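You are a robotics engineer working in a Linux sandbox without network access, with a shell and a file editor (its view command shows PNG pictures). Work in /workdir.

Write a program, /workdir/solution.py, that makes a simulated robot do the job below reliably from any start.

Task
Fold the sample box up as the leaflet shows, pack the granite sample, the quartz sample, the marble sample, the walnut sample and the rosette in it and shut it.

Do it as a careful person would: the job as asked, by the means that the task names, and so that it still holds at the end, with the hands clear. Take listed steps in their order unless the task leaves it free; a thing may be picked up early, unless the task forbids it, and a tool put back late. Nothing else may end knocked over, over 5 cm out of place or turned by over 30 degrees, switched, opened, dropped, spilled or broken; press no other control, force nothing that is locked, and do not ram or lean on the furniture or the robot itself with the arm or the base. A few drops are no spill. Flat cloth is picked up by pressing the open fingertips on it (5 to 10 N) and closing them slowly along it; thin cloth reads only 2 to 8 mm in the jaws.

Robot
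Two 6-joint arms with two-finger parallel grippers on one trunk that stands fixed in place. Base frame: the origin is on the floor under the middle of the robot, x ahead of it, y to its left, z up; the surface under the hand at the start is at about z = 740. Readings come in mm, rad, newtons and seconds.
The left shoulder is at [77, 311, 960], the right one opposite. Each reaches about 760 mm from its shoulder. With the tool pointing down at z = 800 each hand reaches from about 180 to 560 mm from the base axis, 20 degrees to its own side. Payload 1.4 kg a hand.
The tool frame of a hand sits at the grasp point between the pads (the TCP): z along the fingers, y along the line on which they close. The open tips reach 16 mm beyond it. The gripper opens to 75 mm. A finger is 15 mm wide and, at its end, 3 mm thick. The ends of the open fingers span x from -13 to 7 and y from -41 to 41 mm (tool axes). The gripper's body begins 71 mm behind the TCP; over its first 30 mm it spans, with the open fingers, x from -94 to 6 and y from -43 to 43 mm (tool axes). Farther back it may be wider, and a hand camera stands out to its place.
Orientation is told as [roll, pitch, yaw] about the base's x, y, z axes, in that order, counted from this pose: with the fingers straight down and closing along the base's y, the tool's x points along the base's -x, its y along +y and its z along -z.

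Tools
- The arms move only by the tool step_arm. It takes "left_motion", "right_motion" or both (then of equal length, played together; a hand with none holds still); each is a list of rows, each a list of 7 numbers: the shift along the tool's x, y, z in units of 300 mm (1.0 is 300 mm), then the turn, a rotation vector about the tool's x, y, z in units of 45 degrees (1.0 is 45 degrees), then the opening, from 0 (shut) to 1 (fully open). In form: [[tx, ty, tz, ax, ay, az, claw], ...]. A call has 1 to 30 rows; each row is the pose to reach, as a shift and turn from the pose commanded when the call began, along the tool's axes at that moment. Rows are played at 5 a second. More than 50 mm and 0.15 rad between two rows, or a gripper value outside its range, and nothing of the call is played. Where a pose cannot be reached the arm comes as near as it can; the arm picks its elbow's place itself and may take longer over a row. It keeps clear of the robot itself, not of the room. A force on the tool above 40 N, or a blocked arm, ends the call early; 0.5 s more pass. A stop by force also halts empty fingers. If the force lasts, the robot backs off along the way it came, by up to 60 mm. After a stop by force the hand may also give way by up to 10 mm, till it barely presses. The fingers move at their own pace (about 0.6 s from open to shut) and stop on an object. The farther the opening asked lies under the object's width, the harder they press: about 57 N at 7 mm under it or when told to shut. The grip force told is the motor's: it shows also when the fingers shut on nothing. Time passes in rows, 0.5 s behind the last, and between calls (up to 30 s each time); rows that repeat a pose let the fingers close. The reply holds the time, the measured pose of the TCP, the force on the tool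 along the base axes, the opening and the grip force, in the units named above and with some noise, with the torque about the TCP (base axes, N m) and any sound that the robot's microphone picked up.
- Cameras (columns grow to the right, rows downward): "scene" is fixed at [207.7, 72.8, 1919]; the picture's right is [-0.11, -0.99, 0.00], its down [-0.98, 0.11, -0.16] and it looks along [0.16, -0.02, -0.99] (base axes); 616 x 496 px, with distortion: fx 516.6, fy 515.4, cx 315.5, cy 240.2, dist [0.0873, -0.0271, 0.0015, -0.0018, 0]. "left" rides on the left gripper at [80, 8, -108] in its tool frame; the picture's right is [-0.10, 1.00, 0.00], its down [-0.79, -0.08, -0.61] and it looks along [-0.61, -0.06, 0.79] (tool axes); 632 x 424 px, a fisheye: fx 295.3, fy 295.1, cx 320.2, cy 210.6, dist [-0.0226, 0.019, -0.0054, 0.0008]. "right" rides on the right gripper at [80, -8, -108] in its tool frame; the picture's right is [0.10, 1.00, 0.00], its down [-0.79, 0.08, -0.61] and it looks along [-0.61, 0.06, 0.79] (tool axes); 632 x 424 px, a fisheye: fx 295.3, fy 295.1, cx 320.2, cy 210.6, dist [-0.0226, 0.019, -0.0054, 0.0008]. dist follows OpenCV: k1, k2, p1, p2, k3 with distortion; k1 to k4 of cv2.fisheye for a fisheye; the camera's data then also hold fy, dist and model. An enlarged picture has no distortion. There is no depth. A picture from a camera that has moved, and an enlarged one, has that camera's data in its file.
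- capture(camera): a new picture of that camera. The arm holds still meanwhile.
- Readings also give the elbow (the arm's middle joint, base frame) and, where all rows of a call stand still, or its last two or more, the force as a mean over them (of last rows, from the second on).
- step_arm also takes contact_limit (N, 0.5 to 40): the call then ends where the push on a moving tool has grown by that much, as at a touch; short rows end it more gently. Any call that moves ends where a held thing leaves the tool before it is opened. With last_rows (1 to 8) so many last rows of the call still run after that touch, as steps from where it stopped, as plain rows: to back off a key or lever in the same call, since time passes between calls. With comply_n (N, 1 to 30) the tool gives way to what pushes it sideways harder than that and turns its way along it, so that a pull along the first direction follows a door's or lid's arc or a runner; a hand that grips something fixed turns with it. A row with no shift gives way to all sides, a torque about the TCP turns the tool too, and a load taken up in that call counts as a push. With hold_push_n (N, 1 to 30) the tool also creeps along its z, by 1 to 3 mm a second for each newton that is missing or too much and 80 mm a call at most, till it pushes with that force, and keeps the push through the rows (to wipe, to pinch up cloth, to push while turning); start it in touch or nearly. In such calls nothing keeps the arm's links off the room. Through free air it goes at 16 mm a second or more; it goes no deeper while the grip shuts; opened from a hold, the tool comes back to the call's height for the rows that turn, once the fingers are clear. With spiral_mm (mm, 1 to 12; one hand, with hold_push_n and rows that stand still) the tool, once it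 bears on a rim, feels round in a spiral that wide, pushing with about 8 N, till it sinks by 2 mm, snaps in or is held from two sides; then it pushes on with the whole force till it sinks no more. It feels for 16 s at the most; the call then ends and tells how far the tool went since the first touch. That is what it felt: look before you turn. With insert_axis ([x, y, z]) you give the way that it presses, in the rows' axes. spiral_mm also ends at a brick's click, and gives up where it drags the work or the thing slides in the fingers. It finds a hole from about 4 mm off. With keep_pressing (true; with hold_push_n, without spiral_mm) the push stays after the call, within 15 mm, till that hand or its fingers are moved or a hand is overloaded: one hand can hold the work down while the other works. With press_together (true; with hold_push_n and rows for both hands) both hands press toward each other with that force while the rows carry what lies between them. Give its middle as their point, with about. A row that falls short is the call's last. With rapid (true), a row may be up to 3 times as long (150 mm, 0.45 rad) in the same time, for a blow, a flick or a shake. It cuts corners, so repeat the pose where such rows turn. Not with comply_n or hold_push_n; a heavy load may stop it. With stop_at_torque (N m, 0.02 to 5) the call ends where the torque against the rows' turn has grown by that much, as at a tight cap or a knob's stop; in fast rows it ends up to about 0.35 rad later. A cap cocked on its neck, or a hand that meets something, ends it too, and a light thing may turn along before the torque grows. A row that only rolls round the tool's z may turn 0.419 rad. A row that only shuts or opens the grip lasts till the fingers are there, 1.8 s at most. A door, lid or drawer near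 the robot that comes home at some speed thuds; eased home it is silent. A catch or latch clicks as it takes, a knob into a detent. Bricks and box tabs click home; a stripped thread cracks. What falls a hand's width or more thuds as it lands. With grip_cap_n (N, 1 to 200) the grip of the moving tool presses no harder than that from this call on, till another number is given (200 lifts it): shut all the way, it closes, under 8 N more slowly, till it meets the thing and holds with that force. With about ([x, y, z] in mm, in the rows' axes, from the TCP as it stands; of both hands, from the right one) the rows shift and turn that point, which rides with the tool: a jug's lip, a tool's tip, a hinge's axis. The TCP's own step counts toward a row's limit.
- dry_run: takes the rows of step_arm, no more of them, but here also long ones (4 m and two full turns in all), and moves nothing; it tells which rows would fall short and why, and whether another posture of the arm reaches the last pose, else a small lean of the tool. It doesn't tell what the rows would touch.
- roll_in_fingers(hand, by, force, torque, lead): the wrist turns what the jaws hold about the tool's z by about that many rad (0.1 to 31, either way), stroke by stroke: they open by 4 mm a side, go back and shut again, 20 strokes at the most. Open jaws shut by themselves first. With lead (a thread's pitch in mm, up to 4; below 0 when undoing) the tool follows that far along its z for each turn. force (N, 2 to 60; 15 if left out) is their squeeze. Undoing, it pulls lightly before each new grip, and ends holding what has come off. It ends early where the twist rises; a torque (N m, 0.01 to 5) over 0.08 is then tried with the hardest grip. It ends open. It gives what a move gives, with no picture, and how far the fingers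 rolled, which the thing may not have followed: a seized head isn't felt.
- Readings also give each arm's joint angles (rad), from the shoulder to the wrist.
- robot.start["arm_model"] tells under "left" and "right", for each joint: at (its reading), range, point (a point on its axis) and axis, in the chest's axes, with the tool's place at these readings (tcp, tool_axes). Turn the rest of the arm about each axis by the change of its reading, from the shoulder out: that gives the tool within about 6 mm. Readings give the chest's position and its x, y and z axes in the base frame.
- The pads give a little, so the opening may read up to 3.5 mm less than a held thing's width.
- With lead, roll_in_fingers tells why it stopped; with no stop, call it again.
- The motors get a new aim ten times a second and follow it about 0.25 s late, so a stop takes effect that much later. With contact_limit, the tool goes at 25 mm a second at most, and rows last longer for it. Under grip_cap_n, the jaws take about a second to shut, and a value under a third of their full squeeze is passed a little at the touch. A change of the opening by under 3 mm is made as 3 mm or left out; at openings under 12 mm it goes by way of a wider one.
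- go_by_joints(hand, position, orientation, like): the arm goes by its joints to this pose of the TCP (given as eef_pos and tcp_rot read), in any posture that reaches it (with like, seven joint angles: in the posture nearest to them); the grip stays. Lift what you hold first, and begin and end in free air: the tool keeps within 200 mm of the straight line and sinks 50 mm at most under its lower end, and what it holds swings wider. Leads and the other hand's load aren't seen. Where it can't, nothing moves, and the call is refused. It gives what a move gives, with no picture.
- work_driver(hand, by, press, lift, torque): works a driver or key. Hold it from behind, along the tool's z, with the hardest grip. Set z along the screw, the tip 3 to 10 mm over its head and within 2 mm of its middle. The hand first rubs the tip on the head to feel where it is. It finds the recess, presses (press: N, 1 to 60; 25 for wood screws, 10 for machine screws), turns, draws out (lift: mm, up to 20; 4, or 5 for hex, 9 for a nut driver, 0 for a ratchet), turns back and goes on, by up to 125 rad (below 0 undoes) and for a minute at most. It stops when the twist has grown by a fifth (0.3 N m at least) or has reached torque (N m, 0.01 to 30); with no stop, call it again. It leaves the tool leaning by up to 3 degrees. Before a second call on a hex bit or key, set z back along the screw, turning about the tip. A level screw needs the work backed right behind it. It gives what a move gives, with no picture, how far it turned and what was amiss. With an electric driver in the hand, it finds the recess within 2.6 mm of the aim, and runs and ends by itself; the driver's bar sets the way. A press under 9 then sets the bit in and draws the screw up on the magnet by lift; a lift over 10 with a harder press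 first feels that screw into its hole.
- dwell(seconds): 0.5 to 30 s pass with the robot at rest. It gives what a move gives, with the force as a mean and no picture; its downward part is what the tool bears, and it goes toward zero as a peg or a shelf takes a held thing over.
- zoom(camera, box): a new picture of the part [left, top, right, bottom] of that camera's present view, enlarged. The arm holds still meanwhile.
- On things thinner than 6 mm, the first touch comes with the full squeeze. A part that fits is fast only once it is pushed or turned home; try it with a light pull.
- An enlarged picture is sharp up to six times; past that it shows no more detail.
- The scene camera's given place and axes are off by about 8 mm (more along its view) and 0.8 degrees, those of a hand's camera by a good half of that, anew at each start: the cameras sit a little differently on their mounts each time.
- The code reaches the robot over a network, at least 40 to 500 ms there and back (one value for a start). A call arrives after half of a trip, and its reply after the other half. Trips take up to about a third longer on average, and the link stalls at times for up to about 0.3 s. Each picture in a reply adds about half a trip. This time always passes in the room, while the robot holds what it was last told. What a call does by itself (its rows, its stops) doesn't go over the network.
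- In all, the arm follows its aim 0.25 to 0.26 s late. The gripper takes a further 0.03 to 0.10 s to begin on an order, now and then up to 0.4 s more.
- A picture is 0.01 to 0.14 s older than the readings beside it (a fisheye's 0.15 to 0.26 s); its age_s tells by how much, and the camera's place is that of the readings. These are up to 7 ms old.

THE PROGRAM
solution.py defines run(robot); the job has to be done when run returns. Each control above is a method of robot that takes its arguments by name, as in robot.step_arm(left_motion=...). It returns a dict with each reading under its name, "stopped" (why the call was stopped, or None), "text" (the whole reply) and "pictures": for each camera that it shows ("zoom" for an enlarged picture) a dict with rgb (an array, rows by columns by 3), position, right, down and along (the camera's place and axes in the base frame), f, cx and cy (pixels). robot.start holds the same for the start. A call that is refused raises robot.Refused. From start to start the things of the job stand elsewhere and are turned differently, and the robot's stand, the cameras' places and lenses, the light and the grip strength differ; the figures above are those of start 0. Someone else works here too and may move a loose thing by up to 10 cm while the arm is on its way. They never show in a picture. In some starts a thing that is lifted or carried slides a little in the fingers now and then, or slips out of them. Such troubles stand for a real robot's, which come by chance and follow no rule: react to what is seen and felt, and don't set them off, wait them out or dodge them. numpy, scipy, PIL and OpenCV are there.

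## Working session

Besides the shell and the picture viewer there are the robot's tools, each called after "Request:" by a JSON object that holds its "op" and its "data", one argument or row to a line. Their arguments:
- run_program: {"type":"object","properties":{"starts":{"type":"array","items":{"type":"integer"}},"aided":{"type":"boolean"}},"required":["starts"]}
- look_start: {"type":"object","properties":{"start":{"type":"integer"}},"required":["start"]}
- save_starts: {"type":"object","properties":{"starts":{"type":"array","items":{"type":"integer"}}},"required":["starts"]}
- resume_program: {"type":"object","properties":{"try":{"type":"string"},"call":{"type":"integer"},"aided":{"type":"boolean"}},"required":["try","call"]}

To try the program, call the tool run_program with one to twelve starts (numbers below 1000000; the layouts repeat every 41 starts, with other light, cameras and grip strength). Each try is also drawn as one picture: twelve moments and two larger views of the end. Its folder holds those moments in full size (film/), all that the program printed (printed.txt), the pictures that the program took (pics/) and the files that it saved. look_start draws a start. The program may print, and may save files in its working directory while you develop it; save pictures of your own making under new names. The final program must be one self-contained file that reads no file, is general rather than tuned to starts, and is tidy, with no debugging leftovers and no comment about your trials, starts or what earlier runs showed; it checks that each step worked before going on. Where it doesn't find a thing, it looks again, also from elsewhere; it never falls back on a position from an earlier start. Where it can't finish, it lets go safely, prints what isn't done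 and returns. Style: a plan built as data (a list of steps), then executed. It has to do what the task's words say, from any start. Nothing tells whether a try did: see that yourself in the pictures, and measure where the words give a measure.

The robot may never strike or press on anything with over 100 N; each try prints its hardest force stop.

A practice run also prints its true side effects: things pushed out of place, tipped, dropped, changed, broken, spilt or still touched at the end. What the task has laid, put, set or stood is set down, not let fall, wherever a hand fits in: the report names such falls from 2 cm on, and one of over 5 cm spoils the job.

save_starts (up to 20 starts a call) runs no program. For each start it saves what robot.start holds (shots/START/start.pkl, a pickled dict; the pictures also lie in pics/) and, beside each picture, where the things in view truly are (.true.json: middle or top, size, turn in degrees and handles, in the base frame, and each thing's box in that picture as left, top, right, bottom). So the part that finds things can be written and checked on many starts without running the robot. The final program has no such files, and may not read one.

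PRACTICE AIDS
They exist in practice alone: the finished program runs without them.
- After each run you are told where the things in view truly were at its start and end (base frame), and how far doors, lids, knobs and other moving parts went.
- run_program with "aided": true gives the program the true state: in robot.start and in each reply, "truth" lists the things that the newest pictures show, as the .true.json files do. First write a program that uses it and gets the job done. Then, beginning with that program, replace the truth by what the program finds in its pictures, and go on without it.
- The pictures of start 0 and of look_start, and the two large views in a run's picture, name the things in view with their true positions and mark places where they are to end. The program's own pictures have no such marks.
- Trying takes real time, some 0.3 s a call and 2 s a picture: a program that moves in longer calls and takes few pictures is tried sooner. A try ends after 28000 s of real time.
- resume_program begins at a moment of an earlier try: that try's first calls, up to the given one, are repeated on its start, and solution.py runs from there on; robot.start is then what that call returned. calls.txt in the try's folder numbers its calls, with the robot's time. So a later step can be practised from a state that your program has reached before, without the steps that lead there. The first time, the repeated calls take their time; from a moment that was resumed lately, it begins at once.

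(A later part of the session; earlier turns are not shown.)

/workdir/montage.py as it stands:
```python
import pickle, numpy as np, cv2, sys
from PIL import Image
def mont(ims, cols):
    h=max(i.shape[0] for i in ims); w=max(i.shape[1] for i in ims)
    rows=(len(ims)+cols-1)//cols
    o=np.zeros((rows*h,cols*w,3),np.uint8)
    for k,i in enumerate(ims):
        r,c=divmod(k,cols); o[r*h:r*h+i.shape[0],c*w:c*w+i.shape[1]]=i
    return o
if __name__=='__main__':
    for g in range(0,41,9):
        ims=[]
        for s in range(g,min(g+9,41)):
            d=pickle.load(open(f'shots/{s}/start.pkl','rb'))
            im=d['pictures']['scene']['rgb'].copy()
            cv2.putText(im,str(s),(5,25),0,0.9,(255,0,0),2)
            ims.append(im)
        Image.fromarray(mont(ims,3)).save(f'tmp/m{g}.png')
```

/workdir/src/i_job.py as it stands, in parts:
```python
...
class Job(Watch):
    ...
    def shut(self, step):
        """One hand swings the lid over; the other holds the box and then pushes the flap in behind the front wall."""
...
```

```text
truly, at the start (base frame, mm): sample box middle [293.0, 23.0, 741.0], turned 171.0 degrees; granite sample middle [268.0, 344.0, 750.0], turned 118.0 degrees; sample box inside top [293.0, 21.0, 743.0], turned 171.0 degrees; quartz sample middle [435.0, 282.0, 750.0], turned 124.0 degrees; marble sample middle [286.0, 257.0, 750.0], turned -134.0 degrees; walnut sample middle [375.0, 373.0, 749.0], turned -84.0 degrees; rosette middle [577.0, 145.0, 750.0], turned 22.0 degrees; sample box lid flap middle [245.0, -280.0, 741.0], turned to 0.0 degrees (shut 90.0, open 0.0); sample box left lid wing middle [370.0, -205.0, 741.0], turned to 0.0 degrees (shut 90.0, open 0.0); sample box lid middle [260.0, -184.0, 741.0], turned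 to -0.0 degrees (shut 90.0, open 0.0); sample box inner wall middle [319.0, 185.0, 741.0], turned to -0.0 degrees (shut 90.0, open 0.0); sample box right lid wing middle [150.0, -169.0, 741.0], turned to 0.0 degrees (shut 90.0, open 0.0); sample box wall top middle [315.0, 157.0, 741.0], turned to -0.0 degrees (shut 90.0, open 0.0); sample box left back ear middle [397.0, -102.0, 741.0], turned to 0.0 degrees (shut 90.0, open 0.0); sample box back wall middle [276.0, -83.0, 741.0], turned to -0.0 degrees (shut 90.0, open 0.0); sample box front wall middle [310.0, 129.0, 741.0], turned to -0.0 degrees (shut 90.0, open 0.0)
truly, at the end (base frame, mm): sample box middle [379.0, -70.0, 741.0], turned -158.0 degrees; granite sample middle [443.0, -79.0, 753.0], turned -158.0 degrees; sample box inside top [380.0, -72.0, 743.0], turned -158.0 degrees; quartz sample middle [338.0, -122.0, 753.0], turned -158.0 degrees; marble sample middle [390.0, -102.0, 753.0], turned -68.0 degrees; walnut sample middle [403.0, -25.0, 752.0], turned 22.0 degrees; rosette middle [325.0, -58.0, 753.0], turned -158.0 degrees; sample box right back ear middle [344.0, -168.0, 767.0], turned to 89.5 degrees (shut 90.0, open 0.0); sample box back wall middle [409.0, -147.0, 767.0], turned to 88.6 degrees (shut 90.0, open 0.0); sample box right lid wing middle [295.0, -108.0, 769.0], turned to 91.8 degrees (shut 90.0, open 0.0); sample box right side middle [289.0, -106.0, 767.0], turned to 89.6 degrees (shut 90.0, open 0.0); sample box lid middle [381.0, -76.0, 789.0], turned to 93.8 degrees (shut 90.0, open 0.0)
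truly, parts that move: sample box lid flap turns from 90 (shut) to 0 (open) degrees: 0 at the start, 0 to 123.2 on the way, 86.1 at the end; sample box left lid wing turns from 90 (shut) to 0 (open) degrees: 0 at the start, 0 to 163.6 on the way, 95.7 at the end; sample box lid turns from 90 (shut) to 0 (open) degrees: -0 at the start, -2.5 to 93.8 on the way, 93.8 at the end; sample box inner wall turns from 90 (shut) to 0 (open) degrees: -0 at the start, -0 to 125.9 on the way, 90.9 at the end; sample box right lid wing turns from 90 (shut) to 0 (open) degrees: 0 at the start, 0 to 158.4 on the way, 91.8 at the end; sample box wall top turns from 90 (shut) to 0 (open) degrees: -0 at the start, -1.4 to 88.6 on the way, 88.3 at the end; sample box left back ear turns from 90 (shut) to 0 (open) degrees: 0 at the start, 0 to 126.8 on the way, 89.5 at the end; sample box back wall turns from 90 (shut) to 0 (open) degrees: -0 at the start, -0.7 to 92.2 on the way, 88.6 at the end
133 s: fold the left side up
164 s: fold the left side up
180 s: fold the left side up
199 s: fold the left side up
215 s: fold the left side up
235 s: fold the right side up
279 s: fold the right side up
297 s: fold the right side up
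341 s: crease the left side well
365 s: crease the right side well
388 s: crease the inner wall
403 s: crease the inner wall
418 s: crease the inner wall
445 s: crease the left lid wing
479 s: crease the left lid wing
496 s: crease the left lid wing
520 s: crease the left lid wing well
540 s: crease the left lid wing well
560 s: crease the right lid wing
576 s: crease the right lid wing
593 s: crease the right lid wing
633 s: crease the right lid wing well
652 s: crease the lid flap
669 s: crease the lid flap
684 s: crease the lid flap
700 s: crease the lid flap
726 s: fold the left front ear in
815 s: fold the right front ear in
885 s: fold the left back ear in
953 s: fold the right back ear in
1036 s: lift the back wall
1123 s: fold the back wall up
1188 s: fold the front wall up
1255 s: roll the inner wall in
1603 s: roll the inner wall in
1838 s: pack the granite sample
1873 s: pack the quartz sample
1891 s: pack the marble sample
1918 s: pack the walnut sample
1946 s: pack the rosette
1968 s: shut the lid
The box is folded, packed and shut.

start 1011: the program ran to its end; ended at 1850 s after 688 calls; force stops 0; side effects: none; picture: runs/121_start1011/film.png
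truly, at the start (base frame, mm): sample box middle [441.0, -173.0, 741.0], turned -172.0 degrees; granite sample middle [355.0, 115.0, 750.0], turned -91.0 degrees; sample box inside top [441.0, -175.0, 743.0], turned -172.0 degrees; quartz sample middle [456.0, 159.0, 750.0], turned 99.0 degrees; marble sample middle [493.0, 317.0, 750.0], turned -96.0 degrees; walnut sample middle [619.0, 23.0, 749.0], turned -14.0 degrees; rosette middle [671.0, 133.0, 750.0], turned 8.0 degrees; sample box right front ear middle [305.0, -83.0, 741.0], turned to -0.0 degrees (shut 90.0, open 0.0); sample box inner wall middle [418.0, -10.0, 741.0], turned to -0.0 degrees (shut 90.0, open 0.0); sample box right side middle [320.0, -190.0, 741.0], turned to 0.0 degrees (shut 90.0, open 0.0); sample box wall top middle [422.0, -38.0, 741.0], turned to -0.0 degrees (shut 90.0, open 0.0); sample box front wall middle [426.0, -67.0, 741.0], turned to -0.0 degrees (shut 90.0, open 0.0); sample box right back ear middle [334.0, -295.0, 741.0], turned to 0.0 degrees (shut 90.0, open 0.0); sample box left front ear middle [547.0, -50.0, 741.0], turned to -0.0 degrees (shut 90.0, open 0.0); sample box back wall middle [455.0, -279.0, 741.0], turned to -0.0 degrees (shut 90.0, open 0.0); sample box left side middle [562.0, -156.0, 741.0], turned to 0.0 degrees (shut 90.0, open 0.0)
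truly, at the end (base frame, mm): sample box inside top [418.0, -46.0, 743.0], turned -136.0 degrees; sample box right side middle [347.0, -112.0, 767.0], turned to 89.5 degrees (shut 90.0, open 0.0); sample box right lid wing middle [353.0, -110.0, 769.0], turned to 91.0 degrees (shut 90.0, open 0.0)
truly, parts that move: sample box right front ear turns from 90 (shut) to 0 (open) degrees: -0 at the start, -0 to 110.1 on the way, 89.6 at the end; sample box inner wall turns from 90 (shut) to 0 (open) degrees: -0 at the start, -0 to 123.8 on the way, 89.8 at the end; sample box right side turns from 90 (shut) to 0 (open) degrees: 0 at the start, 0 to 122.6 on the way, 89.5 at the end; sample box wall top turns from 90 (shut) to 0 (open) degrees: -0 at the start, -2.2 to 90.7 on the way, 89.4 at the end; sample box front wall turns from 90 (shut) to 0 (open) degrees: -0 at the start, -0.5 to 91.6 on the way, 89.4 at the end; sample box right back ear turns from 90 (shut) to 0 (open) degrees: 0 at the start, 0 to 127.3 on the way, 89.6 at the end; sample box left front ear turns from 90 (shut) to 0 (open) degrees: -0 at the start, -0 to 109.9 on the way, 89.6 at the end; sample box back wall turns from 90 (shut) to 0 (open) degrees: -0 at the start, -0.5 to 90.7 on the way, 89.8 at the end
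97 s: fold the right side up
159 s: fold the right side up
184 s: fold the right side up
215 s: fold the left side up
260 s: fold the left side up
284 s: fold the left side up
314 s: fold the left side up
342 s: fold the left side up
374 s: crease the inner wall
398 s: crease the inner wall
421 s: crease the inner wall
441 s: crease the inner wall
480 s: crease the inner wall
511 s: crease the right lid wing
534 s: crease the right lid wing
558 s: crease the right lid wing
585 s: crease the right lid wing well
607 s: crease the left lid wing
655 s: crease the left lid wing
683 s: crease the left lid wing
711 s: crease the left lid wing well
737 s: crease the lid flap
762 s: crease the lid flap
783 s: crease the lid flap
809 s: fold the right front ear in
904 s: fold the left front ear in
986 s: fold the right back ear in
1034 s: fold the left back ear in
1127 s: lift the back wall
1215 s: fold the back wall up
1290 s: fold the front wall up
1340 s: roll the inner wall in
1517 s: pack the granite sample
1582 s: pack the quartz sample
1610 s: pack the marble sample
1642 s: pack the walnut sample
1688 s: pack the walnut sample
1719 s: pack the rosette
1732 s: pack the rosette
1762 s: shut the lid
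The box is folded, packed and shut.

start 1012: the program ran to its end; ended at 1696 s after 681 calls; force stops 0; side effects: none; picture: runs/121_start1012/film.png
truly, at the start (base frame, mm): sample box middle [414.0, -168.0, 741.0], turned -169.0 degrees; granite sample middle [258.0, 75.0, 750.0], turned -124.0 degrees; sample box inside top [414.0, -170.0, 743.0], turned -169.0 degrees; quartz sample middle [482.0, 96.0, 750.0], turned -68.0 degrees; marble sample middle [575.0, 130.0, 750.0], turned -91.0 degrees; walnut sample middle [356.0, 186.0, 749.0], turned 147.0 degrees; rosette middle [478.0, 190.0, 750.0], turned -149.0 degrees; sample box right front ear middle [274.0, -85.0, 741.0], turned to -0.0 degrees (shut 90.0, open 0.0); sample box right side middle [294.0, -191.0, 741.0], turned to 0.0 degrees (shut 90.0, open 0.0); sample box wall top middle [389.0, -34.0, 741.0], turned to -0.0 degrees (shut 90.0, open 0.0); sample box front wall middle [394.0, -63.0, 741.0], turned to -0.0 degrees (shut 90.0, open 0.0); sample box inner wall middle [384.0, -6.0, 741.0], turned to -0.0 degrees (shut 90.0, open 0.0); sample box right back ear middle [314.0, -296.0, 741.0], turned to 0.0 degrees (shut 90.0, open 0.0); sample box left front ear middle [514.0, -40.0, 741.0], turned to -0.0 degrees (shut 90.0, open 0.0); sample box back wall middle [434.0, -274.0, 741.0], turned to -0.0 degrees (shut 90.0, open 0.0); sample box left side middle [534.0, -146.0, 741.0], turned to 0.0 degrees (shut 90.0, open 0.0)
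truly, at the end (base frame, mm): sample box middle [374.0, -32.0, 741.0], turned -139.0 degrees; sample box right lid wing middle [308.0, -94.0, 774.0], turned to 93.4 degrees (shut 90.0, open 0.0); sample box right side middle [302.0, -95.0, 767.0], turned to 91.5 degrees (shut 90.0, open 0.0)
truly, parts that move: sample box right front ear turns from 90 (shut) to 0 (open) degrees: -0 at the start, -0 to 109.4 on the way, 89.6 at the end; sample box right side turns from 90 (shut) to 0 (open) degrees: 0 at the start, 0 to 123 on the way, 91.5 at the end; sample box wall top turns from 90 (shut) to 0 (open) degrees: -0 at the start, -4 to 89.8 on the way, 89.2 at the end; sample box front wall turns from 90 (shut) to 0 (open) degrees: -0 at the start, -2 to 94.6 on the way, 89.4 at the end; sample box inner wall turns from 90 (shut) to 0 (open) degrees: -0 at the start, -0 to 124.6 on the way, 90 at the end; sample box right back ear turns from 90 (shut) to 0 (open) degrees: 0 at the start, 0 to 126.7 on the way, 89.5 at the end; sample box left front ear turns from 90 (shut) to 0 (open) degrees: -0 at the start, -0 to 109.9 on the way, 89.6 at the end; sample box back wall turns from 90 (shut) to 0 (open) degrees: -0 at the start, -0.8 to 90.1 on the way, 87.5 at the end
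88 s: fold the right side up
128 s: fold the right side up
150 s: fold the right side up
174 s: fold the left side up
218 s: fold the left side up
241 s: fold the left side up
262 s: fold the left side up
284 s: fold the left side up
313 s: crease the inner wall
354 s: crease the inner wall
375 s: crease the inner wall
396 s: crease the inner wall
415 s: crease the inner wall
438 s: crease the right lid wing
460 s: crease the right lid wing
482 s: crease the right lid wing
507 s: crease the right lid wing well
527 s: crease the left lid wing
549 s: crease the left lid wing
572 s: crease the left lid wing
597 s: crease the left lid wing well
618 s: crease the lid flap
640 s: crease the lid flap
662 s: crease the lid flap
685 s: fold the right front ear in
774 s: fold the left front ear in
865 s: fold the right back ear in
958 s: fold the left back ear in
1008 s: lift the back wall
1048 s: lift the back wall
1089 s: lift the back wall
1129 s: fold the back wall up
1170 s: fold the front wall up
1243 s: roll the inner wall in
1427 s: pack the granite sample
1490 s: pack the quartz sample
1516 s: pack the marble sample
1541 s: pack the walnut sample
1564 s: pack the rosette
1585 s: shut the lid
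The box is folded, packed and shut.

start 1013: the program ran to its end; ended at 1932 s after 768 calls; force stops 1, the hardest at 40 N; side effects: none; picture: runs/121_start1013/film.png
truly, at the start (base frame, mm): sample box middle [287.0, -222.0, 741.0], turned 155.0 degrees; granite sample middle [250.0, 13.0, 750.0], turned 128.0 degrees; sample box inside top [287.0, -224.0, 743.0], turned 155.0 degrees; quartz sample middle [523.0, 91.0, 750.0], turned 128.0 degrees; marble sample middle [426.0, 39.0, 750.0], turned -83.0 degrees; walnut sample middle [503.0, 197.0, 749.0], turned -60.0 degrees; rosette middle [286.0, 99.0, 750.0], turned 110.0 degrees; sample box front wall middle [332.0, -125.0, 741.0], turned to -0.0 degrees (shut 90.0, open 0.0); sample box wall top middle [345.0, -99.0, 741.0], turned to -0.0 degrees (shut 90.0, open 0.0); sample box inner wall middle [356.0, -73.0, 741.0], turned to -0.0 degrees (shut 90.0, open 0.0); sample box right front ear middle [222.0, -73.0, 741.0], turned to -0.0 degrees (shut 90.0, open 0.0); sample box right side middle [176.0, -171.0, 741.0], turned to 0.0 degrees (shut 90.0, open 0.0); sample box left front ear middle [443.0, -176.0, 741.0], turned to -0.0 degrees (shut 90.0, open 0.0); sample box left side middle [398.0, -273.0, 741.0], turned to 0.0 degrees (shut 90.0, open 0.0); sample box back wall middle [242.0, -319.0, 741.0], turned to -0.0 degrees (shut 90.0, open 0.0); sample box right back ear middle [132.0, -268.0, 741.0], turned to 0.0 degrees (shut 90.0, open 0.0)
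truly, at the end (base frame, mm): sample box middle [389.0, -43.0, 741.0], turned -154.0 degrees; sample box right lid wing middle [309.0, -86.0, 773.0], turned to 93.5 degrees (shut 90.0, open 0.0); sample box right side middle [302.0, -85.0, 767.0], turned to 89.5 degrees (shut 90.0, open 0.0)
truly, parts that move: sample box front wall turns from 90 (shut) to 0 (open) degrees: -0 at the start, -0.1 to 91.3 on the way, 89.4 at the end; sample box wall top turns from 90 (shut) to 0 (open) degrees: -0 at the start, -0.6 to 87.1 on the way, 87.1 at the end; sample box inner wall turns from 90 (shut) to 0 (open) degrees: -0 at the start, -0 to 122.9 on the way, 92.1 at the end; sample box right front ear turns from 90 (shut) to 0 (open) degrees: -0 at the start, -0 to 109.7 on the way, 89.6 at the end; sample box right side turns from 90 (shut) to 0 (open) degrees: 0 at the start, 0 to 120.6 on the way, 89.5 at the end; sample box left front ear turns from 90 (shut) to 0 (open) degrees: -0 at the start, -0 to 109.9 on the way, 89.6 at the end; sample box left side turns from 90 (shut) to 0 (open) degrees: 0 at the start, 0 to 122.9 on the way, 89.5 at the end; sample box back wall turns from 90 (shut) to 0 (open) degrees: -0 at the start, -0.3 to 89.2 on the way, 87.5 at the end
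212 s: fold the left side up
252 s: fold the left side up
276 s: fold the left side up
308 s: fold the right side up
361 s: fold the right side up
384 s: fold the right side up
414 s: crease the inner wall
438 s: crease the inner wall
461 s: crease the inner wall
484 s: crease the inner wall
502 s: crease the inner wall
531 s: crease the left lid wing
574 s: crease the left lid wing
597 s: crease the left lid wing
629 s: crease the left lid wing well
653 s: crease the right lid wing
676 s: crease the right lid wing
699 s: crease the right lid wing
749 s: crease the right lid wing well
771 s: crease the lid flap
794 s: crease the lid flap
816 s: crease the lid flap
841 s: fold the left front ear in
921 s: fold the right front ear in
1002 s: fold the left back ear in
1052 s: fold the right back ear in
1142 s: lift the back wall
1223 s: fold the back wall up
1292 s: fold the front wall up
1365 s: roll the inner wall in
1586 s: pack the granite sample
1654 s: pack the granite sample
1682 s: pack the quartz sample
1736 s: pack the marble sample
1761 s: pack the walnut sample
1789 s: pack the rosette
1845 s: shut the lid
The box is folded, packed and shut.
```

```bash
cd /workdir && cmp solution.py old/final_121.py && echo same && ls runs/121_start1004 runs/121_start1004/film && ls runs/121_start1004/pics | tail -5 && python3 -c "
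from PIL import Image
print(Image.open('runs/121_start1004/film.png').size)" && cat show.py | head -30
```

```text
same
runs/121_start1004:
calls.txt
film
film.png
pics
printed.txt
solution.py

runs/121_start1004/film:
00_0s.png
01_46s.png
02_116s.png
03_195s.png
04_317s.png
05_494s.png
06_689s.png
07_902s.png
08_1132s.png
09_1393s.png
10_1717s.png
11_2050s.png
872_right.png
876_left.json
876_left.png
880_right.json
880_right.png
(1280, 1000)
import sys,glob,os
from montage import *
run=glob.glob(f'runs/{sys.argv[1]}*')[0]; cols=int(sys.argv[2]); scale=float(sys.argv[3])
allp=sorted(glob.glob(f'{run}/pics/*.png'),key=lambda f:int(os.path.basename(f).split('_')[0]))
calls=[l.split()[0] for l in open(f'{run}/calls.txt') if l.split()[-1] in ('capture','zoom')]
name=dict(zip(allp[::-1],calls[::-1])); by={c:f for f,c in name.items()}
a=sys.argv[4:]
if a and a[0].isdigit(): fs=[by[n] for n in a]
elif a and a[0][0]=='-': fs=allp[int(a[0]):]
elif a: fs=sorted(glob.glob(f'{run}/'+a[0]))
else: fs=[f for f in allp if not os.path.basename(f).startswith('000')]
ims=[]
for f in fs:
    im=cv2.resize(np.array(Image.open(f).convert('RGB')),None,fx=scale,fy=scale,interpolation=cv2.INTER_AREA)
    cv2.putText(im,name.get(f,os.path.basename(f)[:-4]),(3,16),0,0.55,(255,0,0),2); ims.append(im)
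Image.fromarray(mont(ims,cols)).save('tmp/a.png'); print(len(ims))
```

View /workdir/runs/121_start1004/film.png

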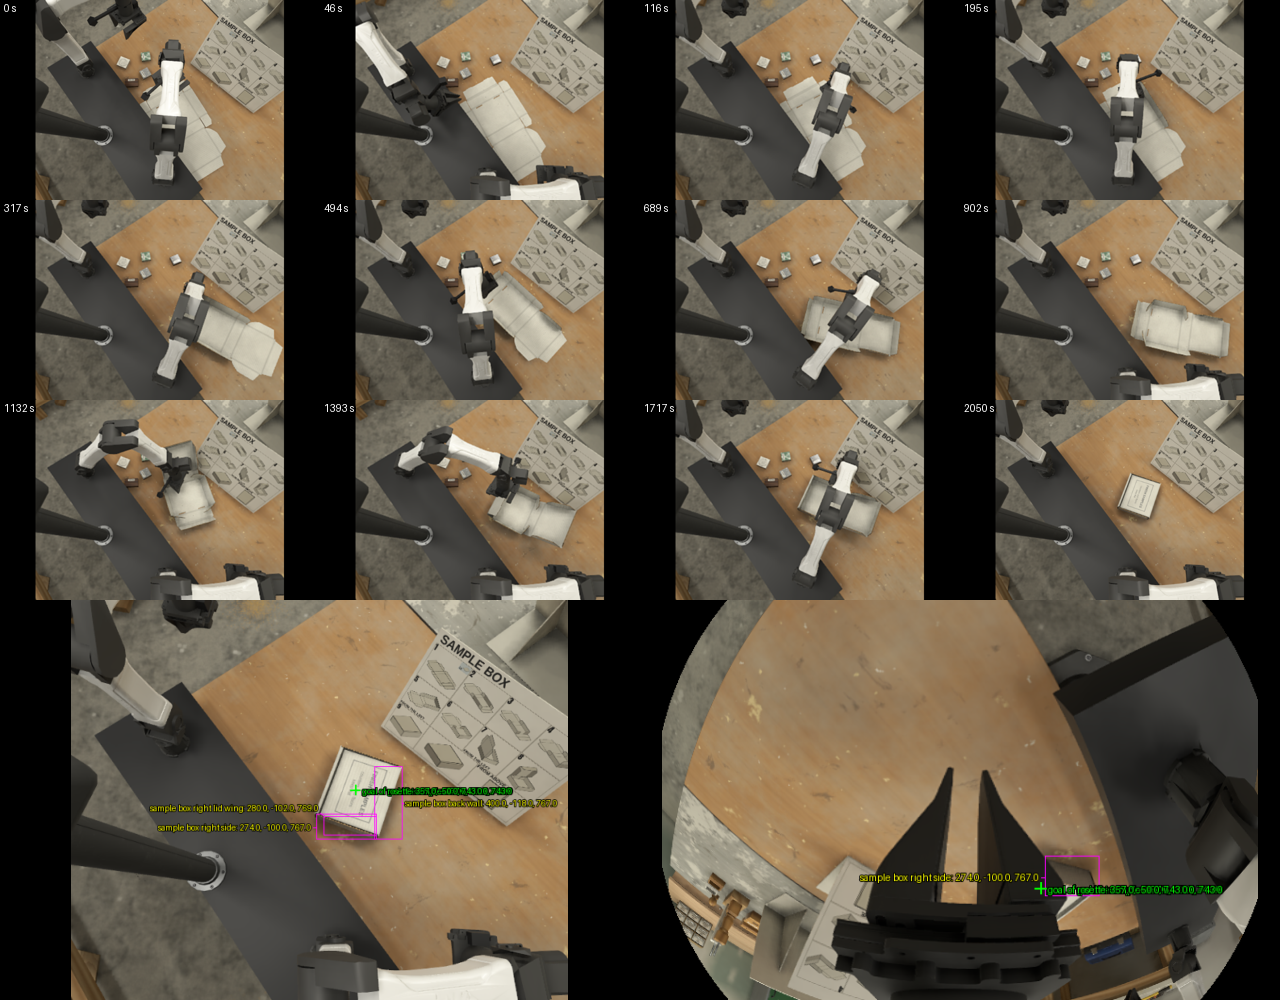

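```bash
cd /workdir && python3 - <<'E'
import glob,os,json,numpy as np,cv2
from PIL import Image
from montage import mont
ends=[];
for s in range(1002,1014):
    f=sorted(glob.glob(f'runs/121_start{s}/film/*.png'))[-1]
    im=np.array(Image.open(f).convert('RGB')); im=cv2.resize(im,(420,338),interpolation=cv2.INTER_AREA)
    cv2.putText(im,str(s),(3,18),0,0.6,(255,0,0),2); ends.append(im)
Image.fromarray(mont(ends,4)).save('tmp/ends.png')
E
head -3 runs/121_start1004/calls.txt; grep -c . runs/121_start1004/calls.txt; grep -il click runs/121_start*/calls.txt | wc -l; f=$(ls runs/121_start1004/pics/*.json | tail -1); cat $f | head -c 600; echo
```

```text
1 2.0 s step_arm
2 3.9 s step_arm
3 5.1 s dwell
815
0
{"position": [220.2, -35.2, 1122.3], "right": [-0.0632, -0.9653, -0.2536], "down": [-0.9889, 0.0264, 0.1463], "along": [-0.1345, 0.26, -0.9561], "f": 295.3, "cx": 320.2, "cy": 210.6, "fy": 295.1, "dist": [-0.0226, 0.019, -0.0054, 0.0008], "model": "fisheye", "age_s": 0.165}
```

View /workdir/tmp/ends.png

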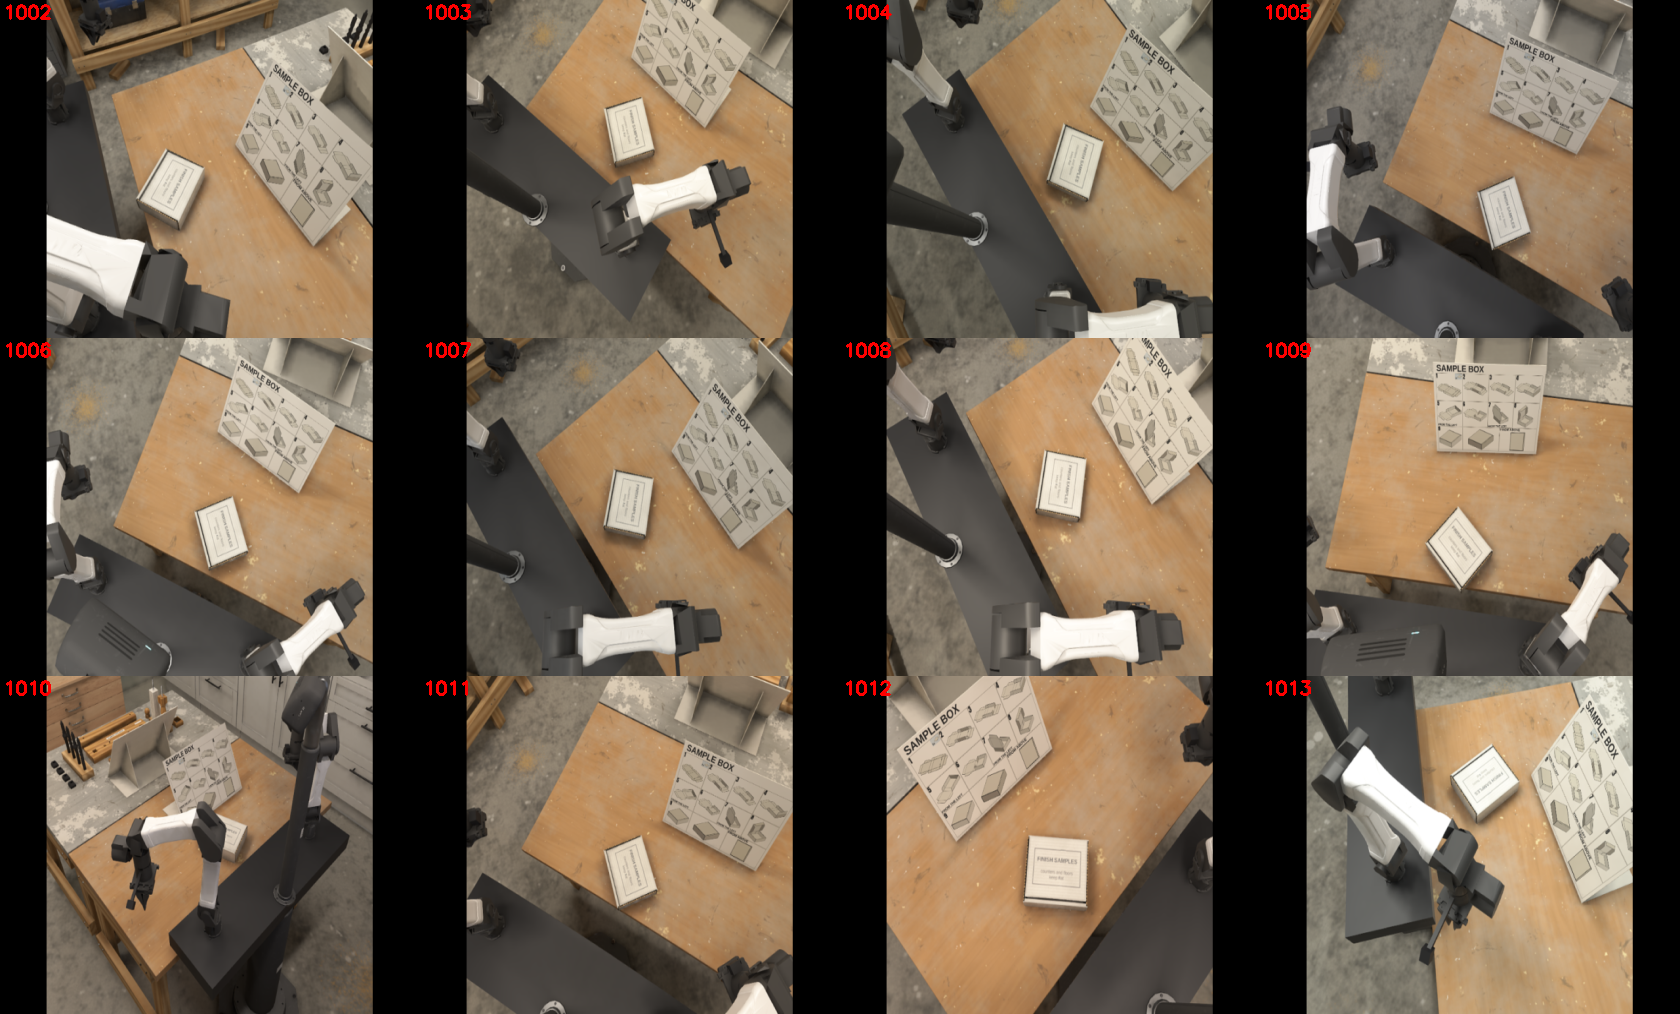

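```bash
cd /workdir && python3 - <<'E'
import glob,os,re,numpy as np,cv2
from PIL import Image
from montage import mont
A=[];B=[]
for s in range(1002,1014):
    run=f'runs/121_start{s}'
    allp=sorted(glob.glob(f'{run}/pics/*.png'),key=lambda f:int(os.path.basename(f).split('_')[0]))
    calls=[float(l.split()[1]) for l in open(f'{run}/calls.txt') if l.split()[-1] in ('capture','zoom')]
    tp=list(zip(calls[::-1],allp[::-1]))[::-1]
    t0=[float(l.split()[0]) for l in open(f'{run}/printed.txt') if 'shut the lid' in l][0]
    f=[p for t,p in tp if t<=t0+0.6][-1]
    for L,g in ((A,f),(B,tp[-1][1])):
        im=np.array(Image.open(g).convert('RGB'))[0:380,70:570].copy(); im=cv2.resize(im,(450,342),interpolation=cv2.INTER_AREA)
        cv2.putText(im,str(s),(3,18),0,0.6,(255,0,0),2); L.append(im)
Image.fromarray(mont(A,4)).save('tmp/open.png'); Image.fromarray(mont(B,4)).save('tmp/shut.png')
E
```

```text
(no output)
```

View /workdir/tmp/open.png

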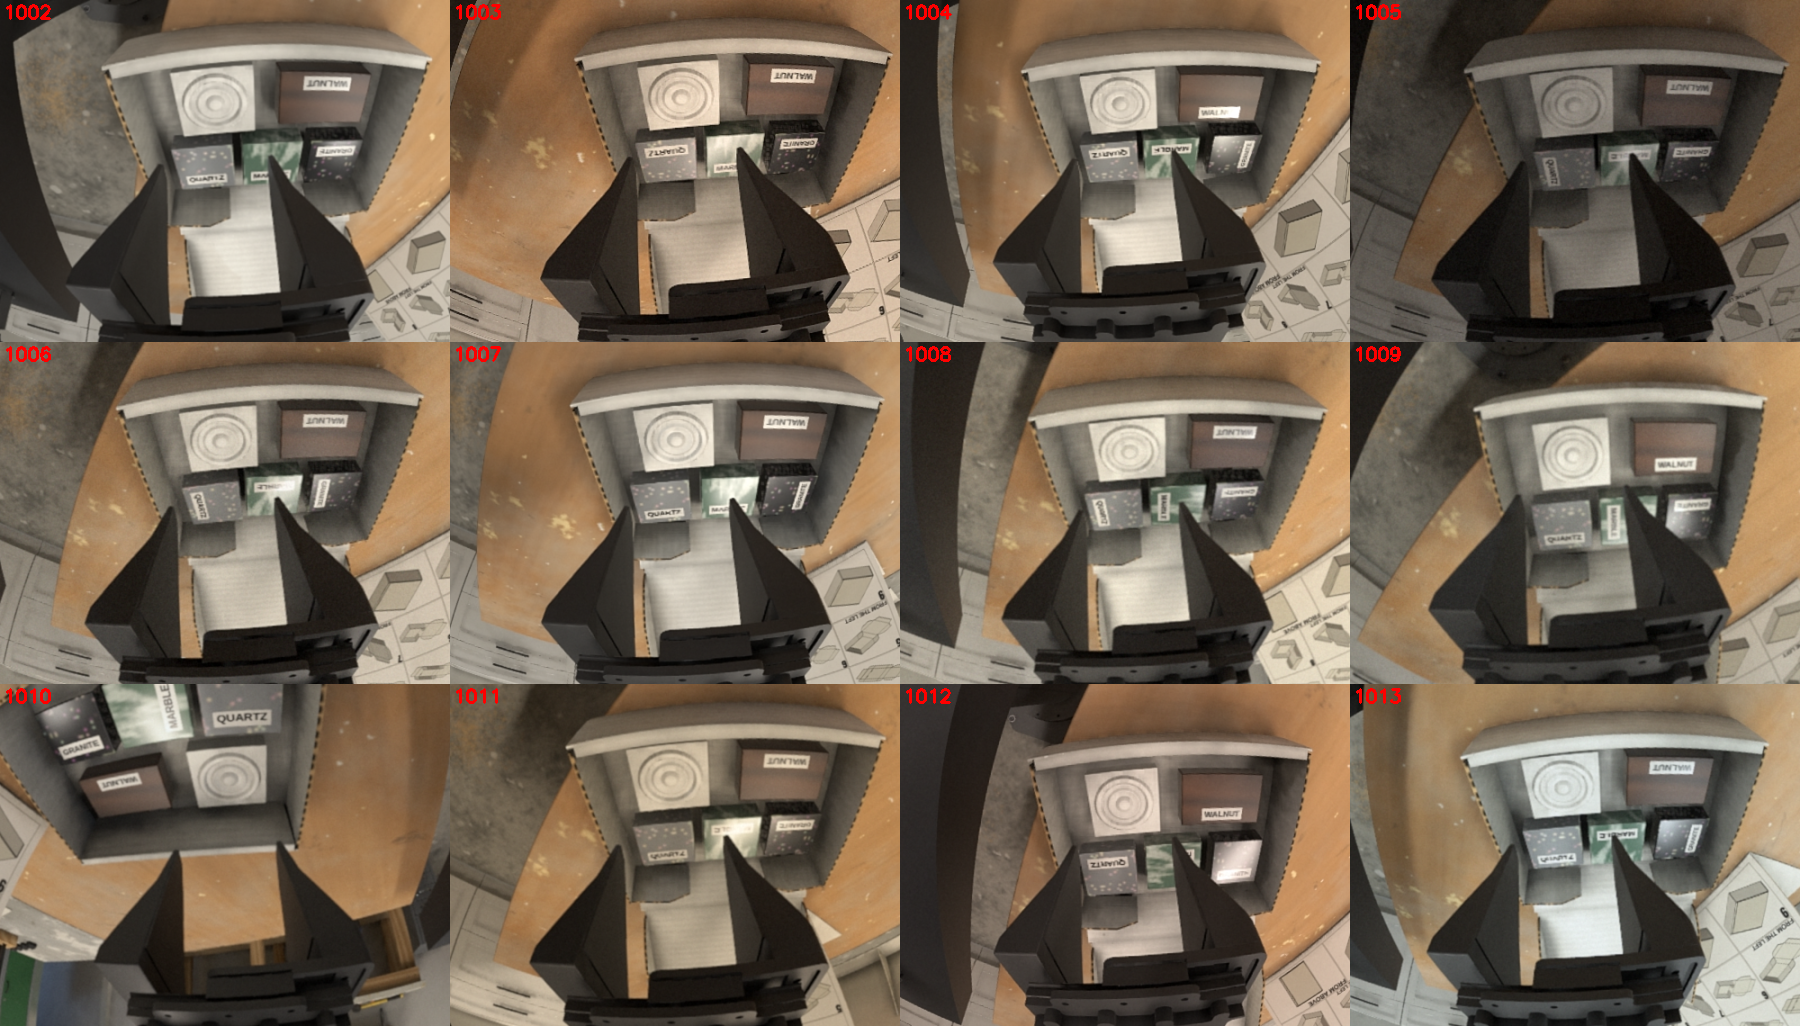

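View /workdir/tmp/shut.png

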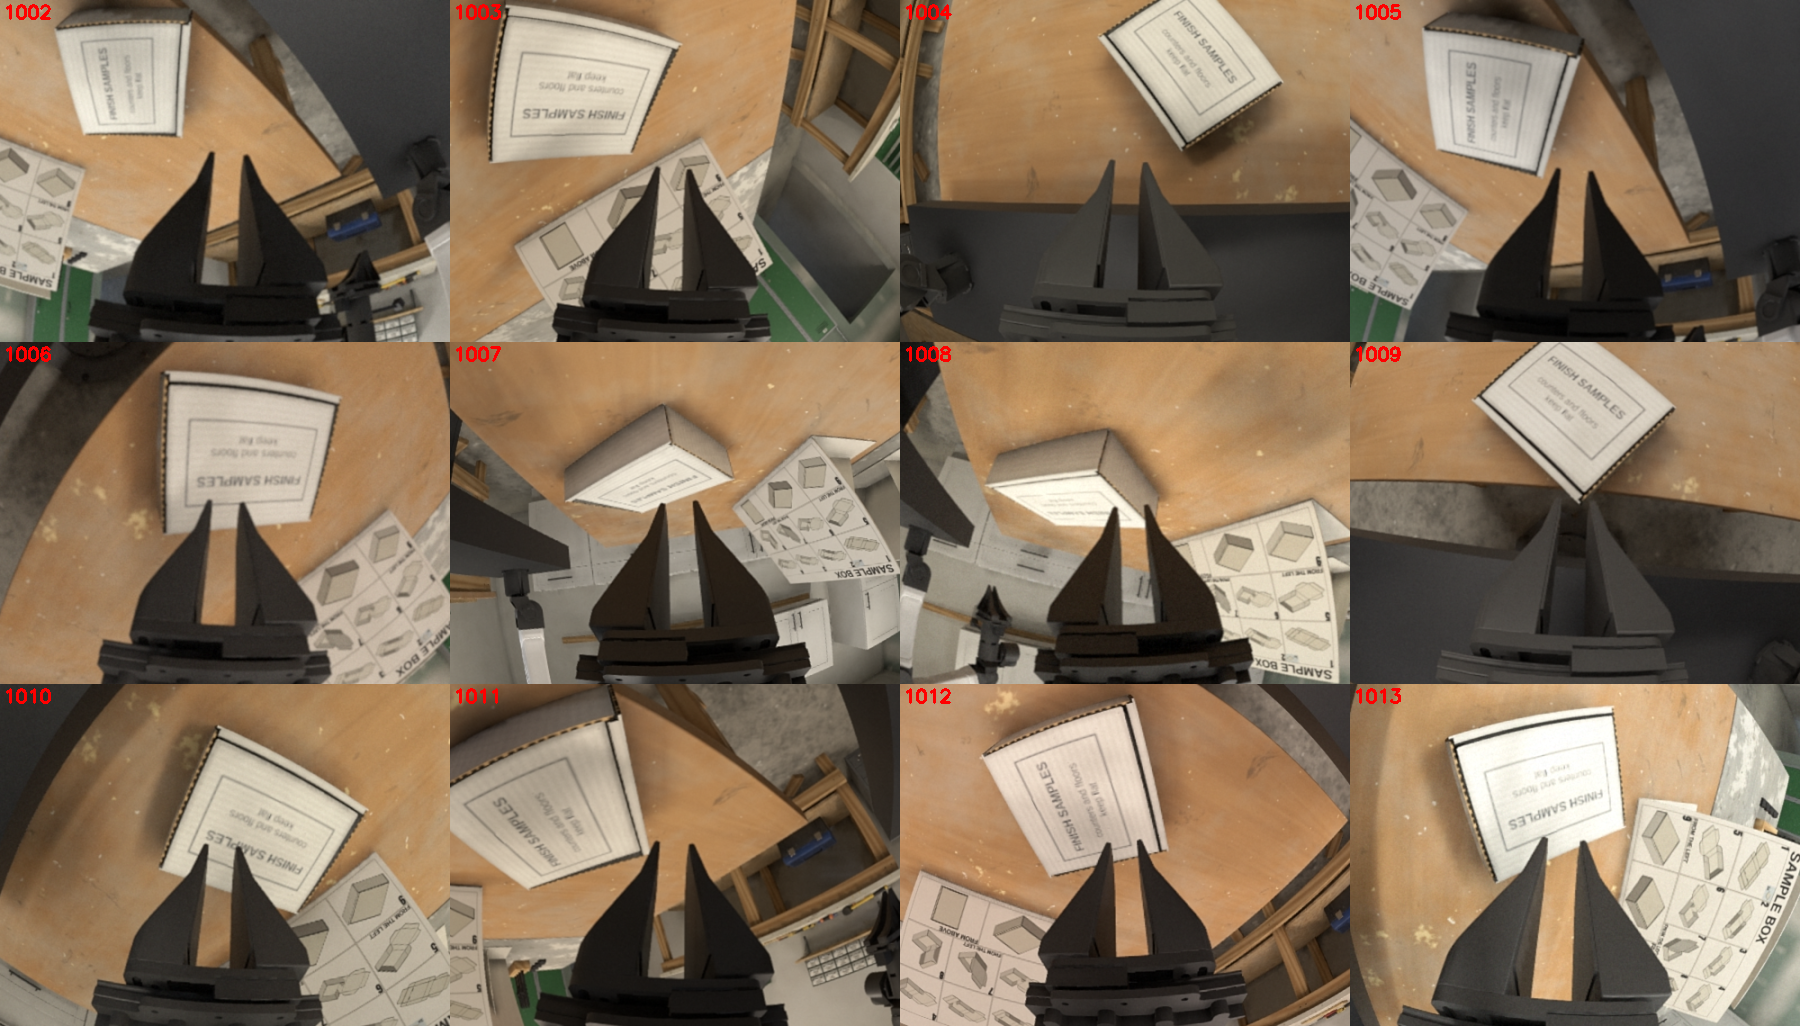

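```bash
cd /workdir && cmp solution.py runs/121_start1013/solution.py && echo "identical to the tested file"; grep -n "^import\|^from" solution.py; echo "--- suspicious:"; grep -n -i "open(\|pickle\|\.load\|truth\|aided\|\.save\|imwrite\|debug\|todo\|DevJob\|trial" solution.py; echo "--- prints:"; grep -n "print(" solution.py; sed -n 1,12p solution.py; echo "--- faults or tab re-presses printed:"; grep -v "^[0-9]* s: " runs/121_start*/printed.txt | grep -v "folded, packed and shut"; grep -c "press the tabs" runs/121_start*/printed.txt | grep -v ":0"
```

```text
identical to the tested file
8:from itertools import groupby, product
10:import numpy as np
11:import cv2
12:from scipy import ndimage
13:from scipy.optimize import least_squares
14:from scipy.sparse import csgraph, csr_matrix
15:from scipy.spatial.transform import Rotation
--- suspicious:
295:        self.pose, self.gap, self.loads, self.speed, self.rows = pose, gap, loads, speed, rows
299:                  self.loads and [(frame.R @ force, point) for force, point in self.loads], self.speed, self.rows)
302:        return sum((np.r_[force, np.cross(pose.R @ point, force)] for force, point in self.loads), NO_PUSH)
329:            end_push = push if to.loads is None else to.wrench(end)
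--- prints:
2413:                print(f"{step.title}: {fault}")
2418:        print(f"{self.body.clock:.0f} s: {step.title}")
2959:        print(f"cannot begin: {fault}")
2963:        print("Not done: " + "; ".join(dict.fromkeys(step.title for step in undone)) + ".")
2966:        print("The box is folded, packed and shut.")
"""Folds the sample box up, packs the five samples into it and shuts it.

The hand cameras find the blank and calibrate the arms on it. A model of the card, with an angle for each crease,
is then fitted to new pictures after every stroke; a step of the plan is repeated till that model shows it done.
Lengths are in mm, angles in degrees and forces in N.
"""

from itertools import groupby, product

import numpy as np
import cv2
from scipy import ndimage
--- faults or tab re-presses printed:
```

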